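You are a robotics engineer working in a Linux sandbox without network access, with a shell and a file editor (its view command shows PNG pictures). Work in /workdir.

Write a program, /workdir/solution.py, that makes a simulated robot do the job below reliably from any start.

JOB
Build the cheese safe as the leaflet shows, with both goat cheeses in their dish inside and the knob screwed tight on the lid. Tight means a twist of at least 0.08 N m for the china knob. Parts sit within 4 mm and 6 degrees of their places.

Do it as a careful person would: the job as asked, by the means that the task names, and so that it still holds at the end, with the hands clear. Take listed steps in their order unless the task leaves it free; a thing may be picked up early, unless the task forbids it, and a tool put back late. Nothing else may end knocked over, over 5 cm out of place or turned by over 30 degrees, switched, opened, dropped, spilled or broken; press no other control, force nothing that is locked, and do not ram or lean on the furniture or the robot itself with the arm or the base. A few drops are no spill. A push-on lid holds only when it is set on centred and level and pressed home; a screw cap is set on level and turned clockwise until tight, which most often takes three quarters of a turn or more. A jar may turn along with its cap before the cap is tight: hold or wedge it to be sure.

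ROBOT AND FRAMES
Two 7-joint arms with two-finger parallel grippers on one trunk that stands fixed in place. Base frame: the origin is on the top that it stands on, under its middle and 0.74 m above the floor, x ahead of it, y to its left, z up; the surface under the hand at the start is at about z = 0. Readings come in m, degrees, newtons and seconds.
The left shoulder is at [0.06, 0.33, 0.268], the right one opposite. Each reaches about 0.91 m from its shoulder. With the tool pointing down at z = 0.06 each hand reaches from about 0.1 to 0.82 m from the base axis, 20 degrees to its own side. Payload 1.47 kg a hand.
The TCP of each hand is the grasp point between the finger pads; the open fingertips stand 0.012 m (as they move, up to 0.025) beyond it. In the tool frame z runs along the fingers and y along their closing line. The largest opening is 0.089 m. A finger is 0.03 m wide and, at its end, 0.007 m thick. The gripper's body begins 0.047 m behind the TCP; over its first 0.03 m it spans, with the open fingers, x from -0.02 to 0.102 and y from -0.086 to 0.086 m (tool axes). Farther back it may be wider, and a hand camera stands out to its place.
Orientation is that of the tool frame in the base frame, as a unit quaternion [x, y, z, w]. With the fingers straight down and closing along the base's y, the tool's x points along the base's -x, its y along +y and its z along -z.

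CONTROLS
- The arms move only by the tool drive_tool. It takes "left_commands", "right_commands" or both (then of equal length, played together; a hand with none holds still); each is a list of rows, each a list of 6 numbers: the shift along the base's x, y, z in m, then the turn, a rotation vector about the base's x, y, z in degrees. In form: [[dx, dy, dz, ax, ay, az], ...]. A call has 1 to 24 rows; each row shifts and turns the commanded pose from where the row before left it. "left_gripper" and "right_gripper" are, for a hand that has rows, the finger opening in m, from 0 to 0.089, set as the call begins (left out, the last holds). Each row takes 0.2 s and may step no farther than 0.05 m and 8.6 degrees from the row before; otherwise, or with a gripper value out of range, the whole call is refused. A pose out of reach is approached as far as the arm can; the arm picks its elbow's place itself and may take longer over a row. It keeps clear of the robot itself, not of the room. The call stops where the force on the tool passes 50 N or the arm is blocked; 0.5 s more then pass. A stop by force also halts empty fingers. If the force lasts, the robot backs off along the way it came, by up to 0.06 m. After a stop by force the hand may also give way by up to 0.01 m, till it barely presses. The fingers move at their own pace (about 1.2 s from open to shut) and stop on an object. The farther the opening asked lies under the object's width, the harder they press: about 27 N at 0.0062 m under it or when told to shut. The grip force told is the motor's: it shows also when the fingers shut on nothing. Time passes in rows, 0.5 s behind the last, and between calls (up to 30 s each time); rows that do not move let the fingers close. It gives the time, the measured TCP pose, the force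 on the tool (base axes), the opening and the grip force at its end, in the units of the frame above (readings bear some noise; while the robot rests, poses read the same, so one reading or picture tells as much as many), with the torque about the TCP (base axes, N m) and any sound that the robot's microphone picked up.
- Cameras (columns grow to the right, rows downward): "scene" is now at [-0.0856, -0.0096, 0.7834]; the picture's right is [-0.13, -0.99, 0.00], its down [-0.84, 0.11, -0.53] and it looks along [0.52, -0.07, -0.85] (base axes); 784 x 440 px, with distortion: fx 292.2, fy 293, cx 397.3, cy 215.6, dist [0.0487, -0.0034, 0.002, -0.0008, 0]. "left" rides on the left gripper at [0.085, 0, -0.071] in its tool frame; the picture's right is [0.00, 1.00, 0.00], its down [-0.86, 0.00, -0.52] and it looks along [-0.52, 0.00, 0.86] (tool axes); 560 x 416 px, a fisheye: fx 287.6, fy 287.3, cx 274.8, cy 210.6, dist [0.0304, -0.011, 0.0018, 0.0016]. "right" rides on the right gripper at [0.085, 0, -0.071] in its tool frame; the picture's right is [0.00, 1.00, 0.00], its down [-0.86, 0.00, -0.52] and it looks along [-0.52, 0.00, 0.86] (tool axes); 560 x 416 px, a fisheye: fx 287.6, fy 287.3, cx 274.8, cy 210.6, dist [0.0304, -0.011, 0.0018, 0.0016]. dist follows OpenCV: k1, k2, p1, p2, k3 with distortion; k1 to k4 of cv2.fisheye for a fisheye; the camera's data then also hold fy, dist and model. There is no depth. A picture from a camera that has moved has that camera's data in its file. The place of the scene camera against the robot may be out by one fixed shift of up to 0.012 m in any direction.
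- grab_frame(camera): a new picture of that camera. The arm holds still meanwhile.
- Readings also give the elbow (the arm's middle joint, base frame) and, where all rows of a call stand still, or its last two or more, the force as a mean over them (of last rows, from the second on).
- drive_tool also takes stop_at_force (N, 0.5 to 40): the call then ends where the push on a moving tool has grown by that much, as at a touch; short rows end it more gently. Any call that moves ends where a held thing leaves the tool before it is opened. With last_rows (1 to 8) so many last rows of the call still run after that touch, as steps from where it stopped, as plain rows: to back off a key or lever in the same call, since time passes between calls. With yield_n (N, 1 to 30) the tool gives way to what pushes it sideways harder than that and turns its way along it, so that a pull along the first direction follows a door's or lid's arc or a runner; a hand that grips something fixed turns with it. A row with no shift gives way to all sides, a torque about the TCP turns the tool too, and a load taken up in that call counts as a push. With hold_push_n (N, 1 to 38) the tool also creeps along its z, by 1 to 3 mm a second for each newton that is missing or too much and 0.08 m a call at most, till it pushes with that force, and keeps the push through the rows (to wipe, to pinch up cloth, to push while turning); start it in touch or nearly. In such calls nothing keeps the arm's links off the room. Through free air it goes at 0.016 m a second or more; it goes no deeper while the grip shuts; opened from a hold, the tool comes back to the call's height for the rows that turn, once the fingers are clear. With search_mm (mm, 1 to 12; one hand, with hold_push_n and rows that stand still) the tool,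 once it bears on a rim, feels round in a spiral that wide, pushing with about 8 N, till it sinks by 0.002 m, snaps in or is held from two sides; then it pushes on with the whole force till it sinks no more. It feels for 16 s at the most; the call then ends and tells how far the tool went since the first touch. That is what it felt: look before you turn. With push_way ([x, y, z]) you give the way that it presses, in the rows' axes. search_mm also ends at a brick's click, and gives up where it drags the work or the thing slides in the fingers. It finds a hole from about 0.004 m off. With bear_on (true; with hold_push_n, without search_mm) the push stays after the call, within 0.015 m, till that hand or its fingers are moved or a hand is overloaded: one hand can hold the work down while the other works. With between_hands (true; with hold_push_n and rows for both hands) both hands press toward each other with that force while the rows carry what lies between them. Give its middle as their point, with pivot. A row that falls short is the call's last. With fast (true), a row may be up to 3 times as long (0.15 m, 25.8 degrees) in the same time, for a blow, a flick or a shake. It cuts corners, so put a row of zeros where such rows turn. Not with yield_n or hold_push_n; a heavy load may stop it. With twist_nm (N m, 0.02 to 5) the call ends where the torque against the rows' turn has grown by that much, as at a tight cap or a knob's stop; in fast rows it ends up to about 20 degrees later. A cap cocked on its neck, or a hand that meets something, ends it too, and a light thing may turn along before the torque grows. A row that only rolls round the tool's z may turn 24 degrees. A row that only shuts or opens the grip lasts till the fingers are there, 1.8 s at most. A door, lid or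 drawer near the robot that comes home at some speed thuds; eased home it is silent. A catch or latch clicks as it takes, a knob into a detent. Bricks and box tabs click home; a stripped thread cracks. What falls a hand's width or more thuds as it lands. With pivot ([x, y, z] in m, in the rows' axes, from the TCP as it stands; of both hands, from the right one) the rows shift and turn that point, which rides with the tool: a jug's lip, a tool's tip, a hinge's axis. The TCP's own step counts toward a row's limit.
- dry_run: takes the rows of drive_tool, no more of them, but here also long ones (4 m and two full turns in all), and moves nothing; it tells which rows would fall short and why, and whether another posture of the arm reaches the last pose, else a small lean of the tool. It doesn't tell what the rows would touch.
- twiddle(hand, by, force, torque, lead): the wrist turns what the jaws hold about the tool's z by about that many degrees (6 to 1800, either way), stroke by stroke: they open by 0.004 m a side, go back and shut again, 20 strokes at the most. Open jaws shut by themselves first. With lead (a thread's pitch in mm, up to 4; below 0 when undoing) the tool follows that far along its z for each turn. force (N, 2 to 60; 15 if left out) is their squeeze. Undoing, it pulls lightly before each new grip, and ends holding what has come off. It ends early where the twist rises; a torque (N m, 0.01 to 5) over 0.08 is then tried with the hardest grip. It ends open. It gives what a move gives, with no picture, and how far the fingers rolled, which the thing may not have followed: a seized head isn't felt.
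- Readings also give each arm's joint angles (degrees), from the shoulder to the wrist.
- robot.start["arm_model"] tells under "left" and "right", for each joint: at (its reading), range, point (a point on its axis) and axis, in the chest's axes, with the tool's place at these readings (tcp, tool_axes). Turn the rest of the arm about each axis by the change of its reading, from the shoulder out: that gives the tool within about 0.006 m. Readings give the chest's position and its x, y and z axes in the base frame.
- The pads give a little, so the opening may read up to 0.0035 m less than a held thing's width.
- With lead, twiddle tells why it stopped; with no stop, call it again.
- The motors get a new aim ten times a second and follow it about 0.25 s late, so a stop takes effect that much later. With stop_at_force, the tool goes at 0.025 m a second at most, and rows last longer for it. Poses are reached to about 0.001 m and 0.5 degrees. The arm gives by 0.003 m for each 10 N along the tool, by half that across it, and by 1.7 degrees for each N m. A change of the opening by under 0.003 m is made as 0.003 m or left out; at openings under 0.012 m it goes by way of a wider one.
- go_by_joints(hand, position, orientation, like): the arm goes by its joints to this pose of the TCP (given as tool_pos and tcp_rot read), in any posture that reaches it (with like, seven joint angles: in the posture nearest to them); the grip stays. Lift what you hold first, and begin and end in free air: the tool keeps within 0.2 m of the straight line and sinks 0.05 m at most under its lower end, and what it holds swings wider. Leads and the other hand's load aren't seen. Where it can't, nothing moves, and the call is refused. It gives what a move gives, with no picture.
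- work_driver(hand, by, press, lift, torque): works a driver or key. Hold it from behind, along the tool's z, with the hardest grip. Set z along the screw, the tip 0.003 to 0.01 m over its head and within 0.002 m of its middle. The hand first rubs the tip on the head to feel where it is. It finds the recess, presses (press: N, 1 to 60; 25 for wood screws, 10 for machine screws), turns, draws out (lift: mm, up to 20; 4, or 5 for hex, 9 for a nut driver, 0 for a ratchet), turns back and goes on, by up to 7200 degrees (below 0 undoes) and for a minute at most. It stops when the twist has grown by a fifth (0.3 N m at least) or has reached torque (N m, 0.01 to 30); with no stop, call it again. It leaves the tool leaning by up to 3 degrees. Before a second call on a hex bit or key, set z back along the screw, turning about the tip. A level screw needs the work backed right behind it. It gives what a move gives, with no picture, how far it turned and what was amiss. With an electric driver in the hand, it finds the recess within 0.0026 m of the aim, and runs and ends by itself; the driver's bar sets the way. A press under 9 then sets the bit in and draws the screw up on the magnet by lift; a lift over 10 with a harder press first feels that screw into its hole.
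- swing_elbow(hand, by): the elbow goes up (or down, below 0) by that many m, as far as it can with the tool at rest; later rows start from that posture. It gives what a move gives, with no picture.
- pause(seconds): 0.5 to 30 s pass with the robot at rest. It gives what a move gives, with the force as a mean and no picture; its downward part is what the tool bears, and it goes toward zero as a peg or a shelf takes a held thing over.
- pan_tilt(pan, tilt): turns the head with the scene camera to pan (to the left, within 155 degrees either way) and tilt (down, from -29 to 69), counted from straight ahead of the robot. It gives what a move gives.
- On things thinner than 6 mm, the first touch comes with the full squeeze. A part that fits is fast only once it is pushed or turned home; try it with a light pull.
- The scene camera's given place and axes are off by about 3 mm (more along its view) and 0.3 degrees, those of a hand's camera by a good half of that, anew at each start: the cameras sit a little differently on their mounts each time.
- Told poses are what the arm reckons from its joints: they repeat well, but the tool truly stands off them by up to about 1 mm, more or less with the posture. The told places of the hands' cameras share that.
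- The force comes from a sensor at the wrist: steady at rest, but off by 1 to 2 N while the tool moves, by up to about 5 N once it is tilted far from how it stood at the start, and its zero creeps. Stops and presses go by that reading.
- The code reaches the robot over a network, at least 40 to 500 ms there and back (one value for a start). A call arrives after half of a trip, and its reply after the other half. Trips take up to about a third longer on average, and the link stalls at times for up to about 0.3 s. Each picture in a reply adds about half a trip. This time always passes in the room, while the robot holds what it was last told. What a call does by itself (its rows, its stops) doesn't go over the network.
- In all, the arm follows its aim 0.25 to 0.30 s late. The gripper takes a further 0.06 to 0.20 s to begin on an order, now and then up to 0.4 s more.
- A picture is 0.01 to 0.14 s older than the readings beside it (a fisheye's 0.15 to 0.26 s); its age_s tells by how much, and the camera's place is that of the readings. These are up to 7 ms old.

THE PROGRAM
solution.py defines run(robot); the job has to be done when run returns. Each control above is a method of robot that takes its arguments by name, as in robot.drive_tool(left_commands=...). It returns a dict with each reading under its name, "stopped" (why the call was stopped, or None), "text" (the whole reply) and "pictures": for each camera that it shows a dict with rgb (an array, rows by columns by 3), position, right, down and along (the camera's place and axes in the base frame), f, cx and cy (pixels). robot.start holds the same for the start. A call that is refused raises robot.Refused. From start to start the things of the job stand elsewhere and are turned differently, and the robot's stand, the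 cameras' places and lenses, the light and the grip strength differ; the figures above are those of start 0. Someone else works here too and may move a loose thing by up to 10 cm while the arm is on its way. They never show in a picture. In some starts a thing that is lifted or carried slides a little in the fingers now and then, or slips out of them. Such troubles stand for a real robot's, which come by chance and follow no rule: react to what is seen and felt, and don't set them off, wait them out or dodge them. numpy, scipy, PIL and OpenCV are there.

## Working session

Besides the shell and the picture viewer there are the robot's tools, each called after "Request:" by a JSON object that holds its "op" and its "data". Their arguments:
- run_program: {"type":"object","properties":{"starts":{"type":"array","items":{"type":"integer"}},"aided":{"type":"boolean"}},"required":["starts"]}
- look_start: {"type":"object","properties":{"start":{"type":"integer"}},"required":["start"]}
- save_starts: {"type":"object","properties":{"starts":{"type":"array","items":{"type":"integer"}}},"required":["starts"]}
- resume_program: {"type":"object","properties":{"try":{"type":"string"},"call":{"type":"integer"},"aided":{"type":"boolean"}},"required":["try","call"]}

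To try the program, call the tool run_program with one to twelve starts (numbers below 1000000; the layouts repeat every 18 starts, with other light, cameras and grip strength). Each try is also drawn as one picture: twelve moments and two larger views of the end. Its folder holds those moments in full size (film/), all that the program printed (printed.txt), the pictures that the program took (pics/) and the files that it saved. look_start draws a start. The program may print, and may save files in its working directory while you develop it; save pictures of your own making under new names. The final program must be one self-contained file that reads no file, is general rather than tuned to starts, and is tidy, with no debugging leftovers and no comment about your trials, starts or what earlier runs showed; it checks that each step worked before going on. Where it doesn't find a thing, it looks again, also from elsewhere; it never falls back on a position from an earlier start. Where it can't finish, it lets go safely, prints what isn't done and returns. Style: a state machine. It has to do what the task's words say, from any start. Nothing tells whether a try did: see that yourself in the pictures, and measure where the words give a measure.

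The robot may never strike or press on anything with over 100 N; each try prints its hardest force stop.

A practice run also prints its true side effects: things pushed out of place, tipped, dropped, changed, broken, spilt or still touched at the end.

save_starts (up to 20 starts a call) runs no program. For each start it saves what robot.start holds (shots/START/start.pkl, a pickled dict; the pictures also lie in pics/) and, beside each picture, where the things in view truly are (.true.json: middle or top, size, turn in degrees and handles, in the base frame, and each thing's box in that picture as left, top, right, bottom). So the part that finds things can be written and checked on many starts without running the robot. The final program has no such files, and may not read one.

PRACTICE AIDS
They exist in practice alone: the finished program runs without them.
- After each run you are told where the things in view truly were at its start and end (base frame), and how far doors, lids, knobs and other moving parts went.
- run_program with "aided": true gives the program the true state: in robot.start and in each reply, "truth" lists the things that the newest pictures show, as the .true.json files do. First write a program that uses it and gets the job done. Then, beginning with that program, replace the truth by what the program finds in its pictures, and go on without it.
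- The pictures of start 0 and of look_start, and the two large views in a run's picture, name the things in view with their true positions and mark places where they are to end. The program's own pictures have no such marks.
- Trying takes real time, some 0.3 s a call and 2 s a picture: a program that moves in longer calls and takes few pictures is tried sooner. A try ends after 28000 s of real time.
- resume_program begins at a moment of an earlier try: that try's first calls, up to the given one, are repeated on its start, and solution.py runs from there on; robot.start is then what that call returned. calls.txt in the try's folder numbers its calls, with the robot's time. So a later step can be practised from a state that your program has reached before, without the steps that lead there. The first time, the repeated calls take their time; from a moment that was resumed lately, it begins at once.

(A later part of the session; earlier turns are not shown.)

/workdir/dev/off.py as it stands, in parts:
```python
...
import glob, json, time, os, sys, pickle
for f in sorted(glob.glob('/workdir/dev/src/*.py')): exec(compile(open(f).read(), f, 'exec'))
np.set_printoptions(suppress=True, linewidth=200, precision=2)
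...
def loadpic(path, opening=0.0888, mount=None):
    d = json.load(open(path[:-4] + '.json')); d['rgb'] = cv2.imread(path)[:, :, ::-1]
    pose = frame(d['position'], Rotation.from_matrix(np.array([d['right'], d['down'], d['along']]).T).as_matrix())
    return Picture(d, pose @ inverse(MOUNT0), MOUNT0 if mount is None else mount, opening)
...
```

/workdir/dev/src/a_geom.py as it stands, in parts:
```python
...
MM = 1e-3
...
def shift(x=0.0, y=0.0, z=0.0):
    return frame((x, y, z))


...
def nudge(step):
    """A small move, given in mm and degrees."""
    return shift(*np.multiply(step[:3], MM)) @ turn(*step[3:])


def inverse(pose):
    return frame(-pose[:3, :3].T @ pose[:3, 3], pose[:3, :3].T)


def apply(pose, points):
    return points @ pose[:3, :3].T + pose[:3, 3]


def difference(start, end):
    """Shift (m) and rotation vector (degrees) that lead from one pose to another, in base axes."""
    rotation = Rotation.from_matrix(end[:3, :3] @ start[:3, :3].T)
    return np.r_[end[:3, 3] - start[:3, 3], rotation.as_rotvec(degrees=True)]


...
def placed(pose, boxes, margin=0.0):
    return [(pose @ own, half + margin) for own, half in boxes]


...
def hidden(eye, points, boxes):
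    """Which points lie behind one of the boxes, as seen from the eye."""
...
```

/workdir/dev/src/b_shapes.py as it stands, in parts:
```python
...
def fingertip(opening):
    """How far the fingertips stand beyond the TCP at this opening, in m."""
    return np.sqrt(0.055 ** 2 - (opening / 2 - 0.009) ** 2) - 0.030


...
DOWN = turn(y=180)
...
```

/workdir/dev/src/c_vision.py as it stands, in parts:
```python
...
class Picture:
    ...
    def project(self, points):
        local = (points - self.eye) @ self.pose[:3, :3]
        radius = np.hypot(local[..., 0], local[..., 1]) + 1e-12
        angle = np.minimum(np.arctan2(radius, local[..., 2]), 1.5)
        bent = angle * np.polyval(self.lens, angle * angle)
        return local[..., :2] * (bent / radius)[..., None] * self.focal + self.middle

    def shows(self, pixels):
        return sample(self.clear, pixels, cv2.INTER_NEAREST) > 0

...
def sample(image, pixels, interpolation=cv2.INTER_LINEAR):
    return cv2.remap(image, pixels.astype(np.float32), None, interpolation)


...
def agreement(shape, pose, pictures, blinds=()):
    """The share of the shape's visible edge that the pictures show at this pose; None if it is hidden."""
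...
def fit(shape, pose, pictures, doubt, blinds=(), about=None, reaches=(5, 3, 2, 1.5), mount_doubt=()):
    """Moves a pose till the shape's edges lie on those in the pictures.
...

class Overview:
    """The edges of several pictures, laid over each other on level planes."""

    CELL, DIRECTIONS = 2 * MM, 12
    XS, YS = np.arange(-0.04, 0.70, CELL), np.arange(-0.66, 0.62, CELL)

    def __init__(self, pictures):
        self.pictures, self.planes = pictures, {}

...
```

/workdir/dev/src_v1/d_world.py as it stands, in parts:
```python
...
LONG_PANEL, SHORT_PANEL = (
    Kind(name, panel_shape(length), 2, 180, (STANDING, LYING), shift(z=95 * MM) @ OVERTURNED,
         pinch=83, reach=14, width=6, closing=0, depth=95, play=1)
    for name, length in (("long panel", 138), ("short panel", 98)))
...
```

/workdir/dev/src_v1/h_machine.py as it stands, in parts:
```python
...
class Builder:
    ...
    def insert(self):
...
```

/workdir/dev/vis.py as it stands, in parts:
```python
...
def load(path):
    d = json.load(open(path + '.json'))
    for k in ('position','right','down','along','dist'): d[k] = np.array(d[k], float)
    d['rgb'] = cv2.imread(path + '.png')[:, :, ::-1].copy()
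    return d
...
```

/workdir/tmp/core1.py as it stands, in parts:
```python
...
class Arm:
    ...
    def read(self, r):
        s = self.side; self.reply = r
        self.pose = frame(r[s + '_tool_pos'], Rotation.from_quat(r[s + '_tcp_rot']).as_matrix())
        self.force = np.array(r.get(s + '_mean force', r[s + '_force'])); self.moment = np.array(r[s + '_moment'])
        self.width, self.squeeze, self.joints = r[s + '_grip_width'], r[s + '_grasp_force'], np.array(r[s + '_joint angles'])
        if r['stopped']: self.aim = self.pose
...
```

View /workdir/tmp/m.png

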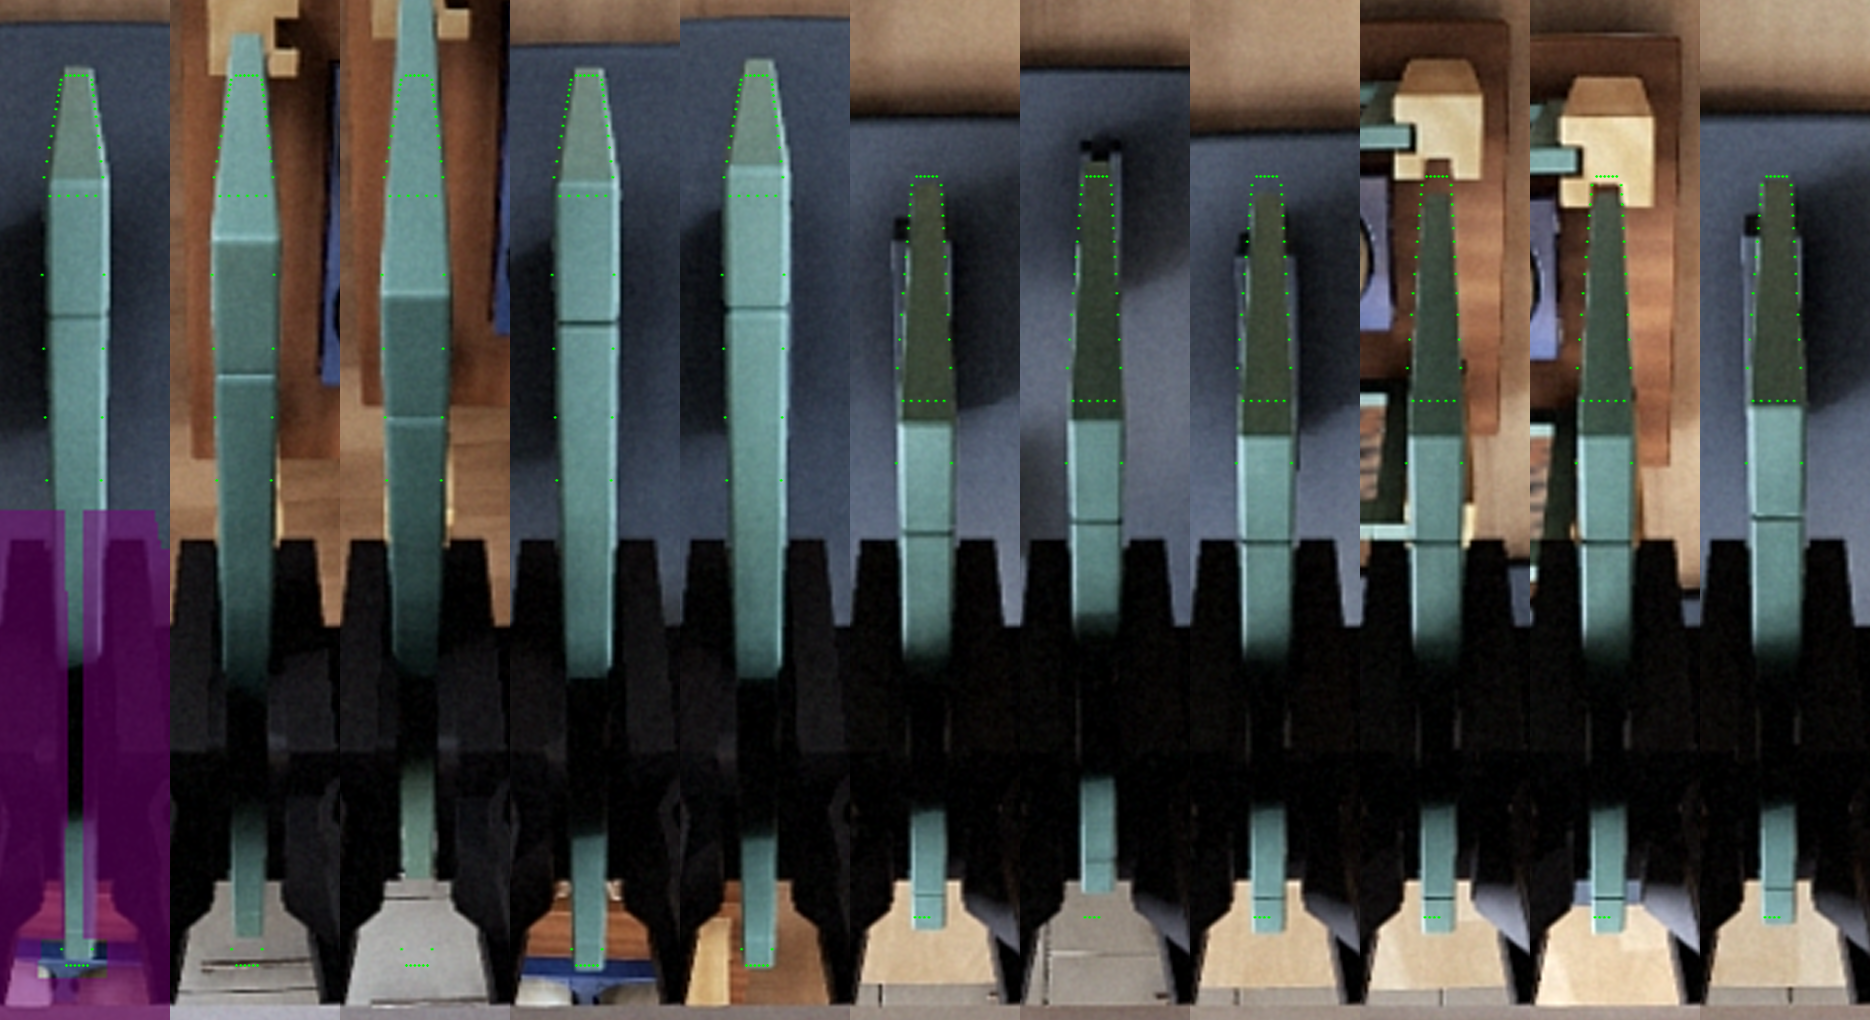

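```bash
cd /workdir && python - <<'E'
def sub(f, a, b):
    p='/workdir/dev/src/'+f; s=open(p).read()
    assert s.count(a)==1, (f,a,s.count(a))
    open(p,'w').write(s.replace(a,b))
sub('c_vision.py','''class Overview:''','''def fit_edge_on(shape, pose, picture):
    """Moves a held panel in its own plane till its corners and joints lie on marks in the picture."""
    blurred, end = cv2.blur(picture.logarithm, (5, 1)), shape.hull[:, 0].max() / MM
    steps = np.linalg.norm(cv2.Sobel(blurred, -1, 0, 1, scale=0.25), axis=2)
    lines = np.maximum(cv2.Sobel(blurred, -1, 0, 2, scale=0.25).sum(2), 0)
    x, z, pitch = np.meshgrid(np.arange(-5, 5.1, 0.25), np.arange(-8, 26, 0.5), np.arange(-12, 12.1, 0.25))
    cos, sin = np.cos(np.radians(pitch)), np.sin(np.radians(pitch))
    merit = -0.1 * (np.abs(x) / 2 + np.abs(z) / 5 + np.abs(pitch) / 2)
    for (image, along), side, height in product(((steps, end), (lines, end - 13)), (-1, 1), (0, 95)):
        mark = apply(pose, np.array([[side * along, 0, height]]) * MM)
        if not hidden(picture.eye, mark, placed(pose, shape.boxes, -0.05 * MM))[0]:
            a, b, c = apply(inverse(picture.tool), mark[0])
            local = np.stack([a * cos + c * sin + x * MM, np.full(x.shape, b), c * cos - a * sin + z * MM], -1)
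            pixels = picture.project(apply(picture.tool, local)).reshape(len(x), -1, 2)
            strength = sample(image, pixels) * picture.shows(pixels)
            merit += (strength / (strength + 0.15)).reshape(x.shape)
    best = np.unravel_index(merit.argmax(), merit.shape)
    return picture.tool @ nudge((x[best], 0, z[best], 0, pitch[best], 0)) @ inverse(picture.tool) @ pose


class Overview:''')
E
cat > tmp/p3.py <<'E'
exec(open('/workdir/dev/off.py').read())
sys.path.insert(0,'tmp'); from nth import nth
d='runs/018_start11'
M=pickle.load(open('tmp/mount18.pkl','rb'))['left']
ims=[]
for n,kind in [(n,LONG_PANEL) for n in (71,72,73,74,75,76,77,78,83,84,85,90,91,92)]+[(n,SHORT_PANEL) for n in (97,98,99,100,101,102,103,104,109,110,111,116)]:
    p=loadpic(nth(d,n),0.0058,M); shape=kind.shape
    g0=shift(z=kind.pinch*MM)@DOWN@shift(0,0,kind.reach*MM-fingertip(kind.width*MM))
    if n in (71,83,90,97,109,116): grip=g0
    t=time.time(); pose=fit_edge_on(shape,p.tool@inverse(grip),p); t=time.time()-t
    pose=fit(shape,pose,[p],(0,.5,0,.2,0,.2),about=p.tool,reaches=(4,2.5,1.5))[0]
    grip=inverse(pose)@p.tool
    print(n,difference(np.eye(4),inverse(p.tool)@pose@g0)*[1000,1000,1000,1,1,1],'%.2f'%agreement(shape,pose,[p]),'%.1fs'%t)
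E
python tmp/p3.py
```

```text
71 [ 1.75  0.41 -0.5  -0.   -0.25  0.05] 0.50 0.1s
72 [ 1.25  0.1   1.49  0.01 -0.   -0.02] 0.69 0.1s
73 [ 1.26  0.26 -1.52  0.05  0.5  -0.03] 0.69 0.1s
74 [-0.12  0.27 -5.12  0.04  5.25 -0.02] 0.57 0.1s
75 [ 0.98  0.26 -5.09  0.01  9.75 -0.  ] 0.36 0.1s
76 [-1.79  0.28  0.36 -0.01 12.75  0.02] 0.54 0.1s
77 [-2.54  0.37  4.36 -0.06 12.75  0.05] 0.55 0.1s
78 [-1.08  0.29 -0.66 -0.06 12.25  0.03] 0.60 0.1s
83 [ 2.    0.42 -3.   -0.03 -0.25  0.01] 0.58 0.1s
84 [ 1.72  0.28 -1.52  0.04  0.25 -0.04] 0.59 0.1s
85 [ 1.72  0.28 -1.52  0.09  0.25 -0.05] 0.57 0.1s
90 [ 3.    0.41 -1.5  -0.05  0.    0.05] 0.66 0.1s
91 [ 3.22  0.3  -4.05 -0.03  1.    0.06] 0.53 0.1s
92 [ 2.76  0.17 -3.52  0.02  0.5   0.04] 0.58 0.1s
97 [-1.    0.18 -2.5   0.01  0.25  0.02] 0.47 0.1s
98 [-1.25  0.19  3.5   0.06  0.25  0.02] 0.64 0.1s
99 [-1.27  0.22  3.49  0.06 -0.    0.02] 0.49 0.1s
100 [-0.98  0.22  3.01  0.1   0.5   0.02] 0.53 0.1s
101 [-1.22  0.22  3.51  0.08  0.75  0.02] 0.64 0.1s
102 [-1.49  0.21  4.    0.08  0.5   0.02] 0.73 0.1s
103 [-2.04  0.27  3.07  0.12  3.25  0.02] 0.57 0.1s
104 [-2.04  0.15  3.07  0.08  3.25  0.01] 0.62 0.1s
109 [-3.    0.08 -1.5  -0.05 -0.5   0.01] 0.45 0.1s
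110 [-3.01  0.06 -1.49 -0.02 -0.25  0.01] 0.65 0.1s
111 [-2.02  0.09 -2.46  0.01  0.25  0.01] 0.60 0.1s
116 [ 0.5   0.42 -2.   -0.01 -0.25  0.06] 0.67 0.1s
```

```bash
cd /workdir && python - <<'E'
def sub(f, a, b):
    p='/workdir/dev/src/'+f; s=open(p).read()
    assert s.count(a)==1, (f,a,s.count(a))
    open(p,'w').write(s.replace(a,b))
sub('c_vision.py','''    steps = np.linalg.norm(cv2.Sobel(blurred, -1, 0, 1, scale=0.25), axis=2)
    lines = np.maximum(cv2.Sobel(blurred, -1, 0, 2, scale=0.25).sum(2), 0)
''','''    steps = np.linalg.norm(cv2.Sobel(blurred, -1, 0, 1), axis=2)
    lines = np.minimum(np.roll(blurred, 2, 0), np.roll(blurred, -2, 0)) - blurred
    steps, lines = (image / (maximum_filter1d(image, 5, 0) + 0.25) for image in (steps, 2 * lines.sum(2).clip(0)))
''')
sub('c_vision.py','''            strength = sample(image, pixels) * picture.shows(pixels)
            merit += (strength / (strength + 0.15)).reshape(x.shape)
''','''            merit += (sample(image, pixels) * picture.shows(pixels)).reshape(x.shape)
''')
E
python tmp/p3.py
```

```text
71 [ 1.5   0.47  0.5   0.   -0.    0.03] 0.63 0.1s
72 [-0.74  0.04  7.47 -0.02  1.   -0.01] 0.80 0.1s
73 [-0.46 -0.02  6.98 -0.06  1.25  0.02] 0.75 0.1s
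74 [-0.12  0.17  7.44 -0.11 12.25  0.06] 0.41 0.1s
75 [ 1.67  0.35  8.88 -0.16 20.25  0.14] 0.38 0.1s
76 [ 5.51  0.22 10.18 -0.15 25.75  0.13] 0.23 0.1s
77 [ 0.92  0.49 15.98 -0.16 22.5   0.15] 0.44 0.1s
78 [ 0.92  0.52 15.98 -0.18 22.5   0.15] 0.38 0.1s
83 [ 1.75  0.44 -2.   -0.03 -0.    0.02] 0.70 0.1s
84 [ 0.22  0.1   2.98 -0.    0.75 -0.03] 0.80 0.1s
85 [ 0.54  0.05  3.47 -0.04  2.   -0.  ] 0.70 0.1s
90 [ 3.25  0.39 -2.   -0.04 -0.    0.06] 0.66 0.1s
91 [ 4.23  0.25 -3.53 -0.04  0.5   0.08] 0.46 0.1s
92 [ 3.51  0.15 -2.49 -0.   -0.    0.08] 0.58 0.1s
97 [-1.    0.18 -2.5   0.01  0.25  0.02] 0.47 0.1s
98 [-1.26  0.18  3.5   0.08  0.5   0.02] 0.74 0.1s
99 [-1.26  0.2   3.5   0.11  0.5   0.02] 0.66 0.1s
100 [-0.48  0.22  2.52  0.18  1.    0.02] 0.61 0.1s
101 [-0.73  0.24  3.02  0.2   1.    0.02] 0.60 0.1s
102 [-0.2   0.22  2.52  0.25  1.5   0.01] 0.68 0.1s
103 [-1.88  0.31  3.03  0.27  3.25  0.02] 0.54 0.1s
104 [-2.38  0.23  3.53  0.24  3.25  0.01] 0.61 0.1s
109 [-2.75  0.18 -2.   -0.04  0.    0.02] 0.52 0.1s
110 [-2.75  0.09 -2.   -0.01 -0.    0.01] 0.70 0.1s
111 [-1.77  0.1  -2.98  0.03  0.5   0.01] 0.76 0.1s
116 [ 0.25  0.44 -1.5  -0.02 -0.25  0.06] 0.75 0.1s
```

```bash
cd /workdir && cat > tmp/p4.py <<'E'
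exec(open('/workdir/dev/off.py').read())
sys.path.insert(0,'tmp'); from nth import nth
d='runs/018_start11'
M=pickle.load(open('tmp/mount18.pkl','rb'))['left']
ims=[]
for n,kind in [(n,LONG_PANEL) for n in (71,72,73,74,84,85,91,92)]:
    p=loadpic(nth(d,n),0.0058,M)
    im=cv2.resize(p.rgb[340:400,255:295,::-1].astype(np.uint8),None,fx=5,fy=5,interpolation=cv2.INTER_CUBIC)
    im2=cv2.resize(p.rgb[75:175,255:295,::-1].astype(np.uint8),None,fx=5,fy=5,interpolation=cv2.INTER_CUBIC)
    ims.append(np.vstack([im2,im]))
    if n==71:
      grip=shift(z=kind.pinch*MM)@DOWN@shift(0,0,kind.reach*MM-fingertip(kind.width*MM)); pose=p.tool@inverse(grip)
      for m in ((69,0,0),(69,0,95),(56,0,95),(-56,0,95),(-69,0,95)): print(m,p.project(apply(pose,np.array(m)*MM*[-1,1,1])))
cv2.imwrite('tmp/m.png',np.hstack(ims))
E
python tmp/p4.py
```

```text
(69, 0, 0) [273.36  84.69]
(69, 0, 95) [272.1  124.79]
(56, 0, 95) [272.27 170.72]
(-56, 0, 95) [273.42 371.26]
(-69, 0, 95) [273.5  381.32]
```

View /workdir/tmp/m.png

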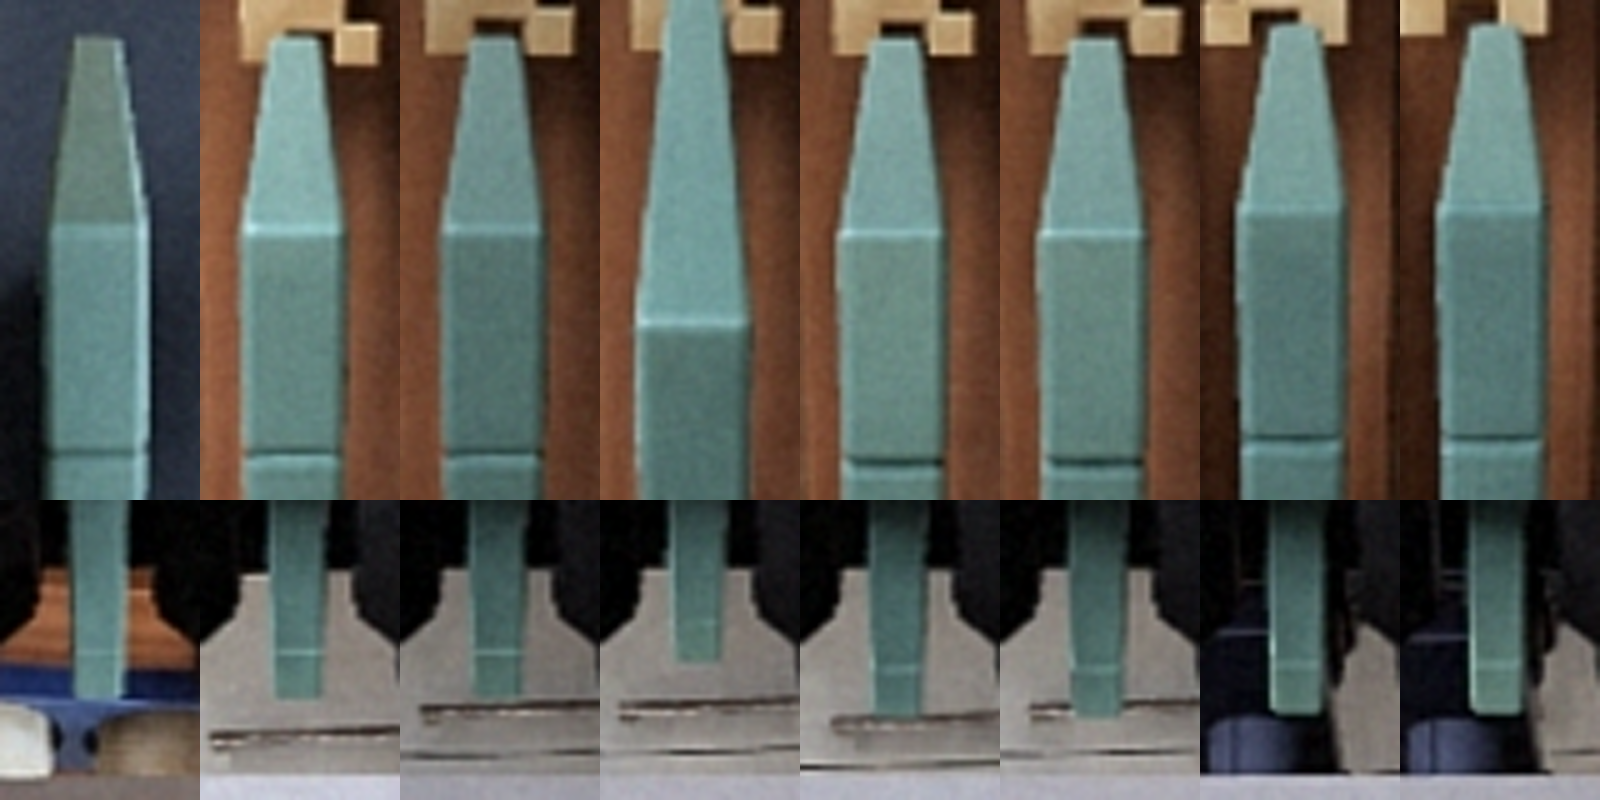

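```bash
cd /workdir && python - <<'E'
p='/workdir/dev/src/c_vision.py'; s=open(p).read()
a=s.index('def fit_edge_on'); b=s.index('class Overview')
s=s[:a]+'''def fit_edge_on(shape, pose, picture):
    """Moves a held panel in its own plane till its corners and joints lie on marks in the picture."""
    image, end = cv2.blur(picture.logarithm, (5, 1)), shape.hull[:, 0].max() / MM
    before, after = np.roll(image, 2, 0) - image, np.roll(image, -2, 0) - image
    steps = np.linalg.norm(cv2.Sobel(image, -1, 0, 1), axis=2)
    lines = 2 * (np.minimum(abs(before), abs(after)) * (before * after > 0)).sum(2)
    steps, lines = (marks / (maximum_filter1d(marks, 5, 0) + 0.25) for marks in (steps, lines))
    x, z, pitch = np.meshgrid(np.arange(-5, 5.1, 0.25), np.arange(-8, 26, 0.5), np.arange(-12, 12.1, 0.25))
    cos, sin = np.cos(np.radians(pitch)), np.sin(np.radians(pitch))
    merit = -0.1 * (np.abs(x) / 2 + np.abs(z) / 5 + np.abs(pitch) / 2)
    for (marks, along), side, height in product(((steps, end), (lines, end - 13)), (-1, 1), (0, 95)):
        mark = apply(pose, np.array([[side * along, 0, height]]) * MM)
        if not hidden(picture.eye, mark, placed(pose, shape.boxes, -0.05 * MM))[0]:
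            bevel = marks is steps and np.linalg.norm(mark - picture.eye) < 0.1
            marks = maximum_filter1d(marks, 5 if bevel else 1, 0) * picture.clear
            a, b, c = apply(inverse(picture.tool), mark[0])
            local = np.stack([a * cos + c * sin + x * MM, np.full(x.shape, b), c * cos - a * sin + z * MM], -1)
            merit += sample(marks, picture.project(apply(picture.tool, local)).reshape(len(x), -1, 2)).reshape(x.shape)
    best = np.unravel_index(merit.argmax(), merit.shape)
    return picture.tool @ nudge((x[best], 0, z[best], 0, pitch[best], 0)) @ inverse(picture.tool) @ pose


'''+s[b:]
open(p,'w').write(s)
E
python tmp/p3.py
```

```text
71 [ 1.75  0.42  0.    0.   -0.    0.04] 0.54 0.1s
72 [ 1.25  0.22 -0.01  0.08  0.25 -0.02] 0.66 0.1s
73 [ 1.5   0.29 -0.51  0.07  0.5  -0.01] 0.47 0.1s
74 [-1.06  0.22 -0.65  0.07  6.   -0.04] 0.76 0.1s
75 [-1.36  0.33 -0.05  0.06 11.5  -0.02] 0.59 0.1s
76 [-2.86  0.23  4.49  0.08 13.25 -0.05] 0.78 0.1s
77 [-2.86  0.45  4.49 -0.   13.25 -0.  ] 0.62 0.1s
78 [-1.21  0.37 -0.57 -0.04 12.   -0.01] 0.58 0.1s
83 [ 2.    0.42 -2.   -0.01 -0.    0.  ] 0.53 0.1s
84 [ 1.73  0.35 -3.02  0.03  0.5  -0.06] 0.59 0.1s
85 [ 1.48  0.32 -2.52  0.09  0.5  -0.07] 0.71 0.1s
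90 [ 3.5   0.37 -2.5  -0.02 -0.    0.05] 0.54 0.1s
91 [ 2.98  0.15 -2.53 -0.03  0.5   0.05] 0.62 0.1s
92 [ 2.98  0.16 -2.53  0.01  0.5   0.07] 0.61 0.1s
97 [-1.    0.18 -2.5   0.01  0.25  0.02] 0.47 0.1s
98 [-1.25  0.19  3.5   0.06  0.25  0.02] 0.64 0.1s
99 [-1.25  0.2   3.5   0.09  0.25  0.02] 0.59 0.1s
100 [-0.45  0.21  2.52  0.17  1.    0.02] 0.59 0.1s
101 [-1.22  0.25  3.51  0.14  0.75  0.02] 0.64 0.1s
102 [-1.73  0.24  4.01  0.12  0.5   0.02] 0.78 0.1s
103 [-2.04  0.33  3.09  0.15  3.25  0.03] 0.55 0.1s
104 [-2.04  0.19  3.09  0.12  3.25  0.01] 0.58 0.1s
109 [-2.5   0.1  -2.   -0.05 -0.25  0.01] 0.43 0.1s
110 [-2.76  0.08 -1.99 -0.02 -0.    0.01] 0.70 0.1s
111 [-1.53  0.12 -2.96  0.03  0.5   0.01] 0.72 0.1s
116 [ 0.25  0.44 -1.5  -0.02 -0.25  0.06] 0.75 0.1s
```

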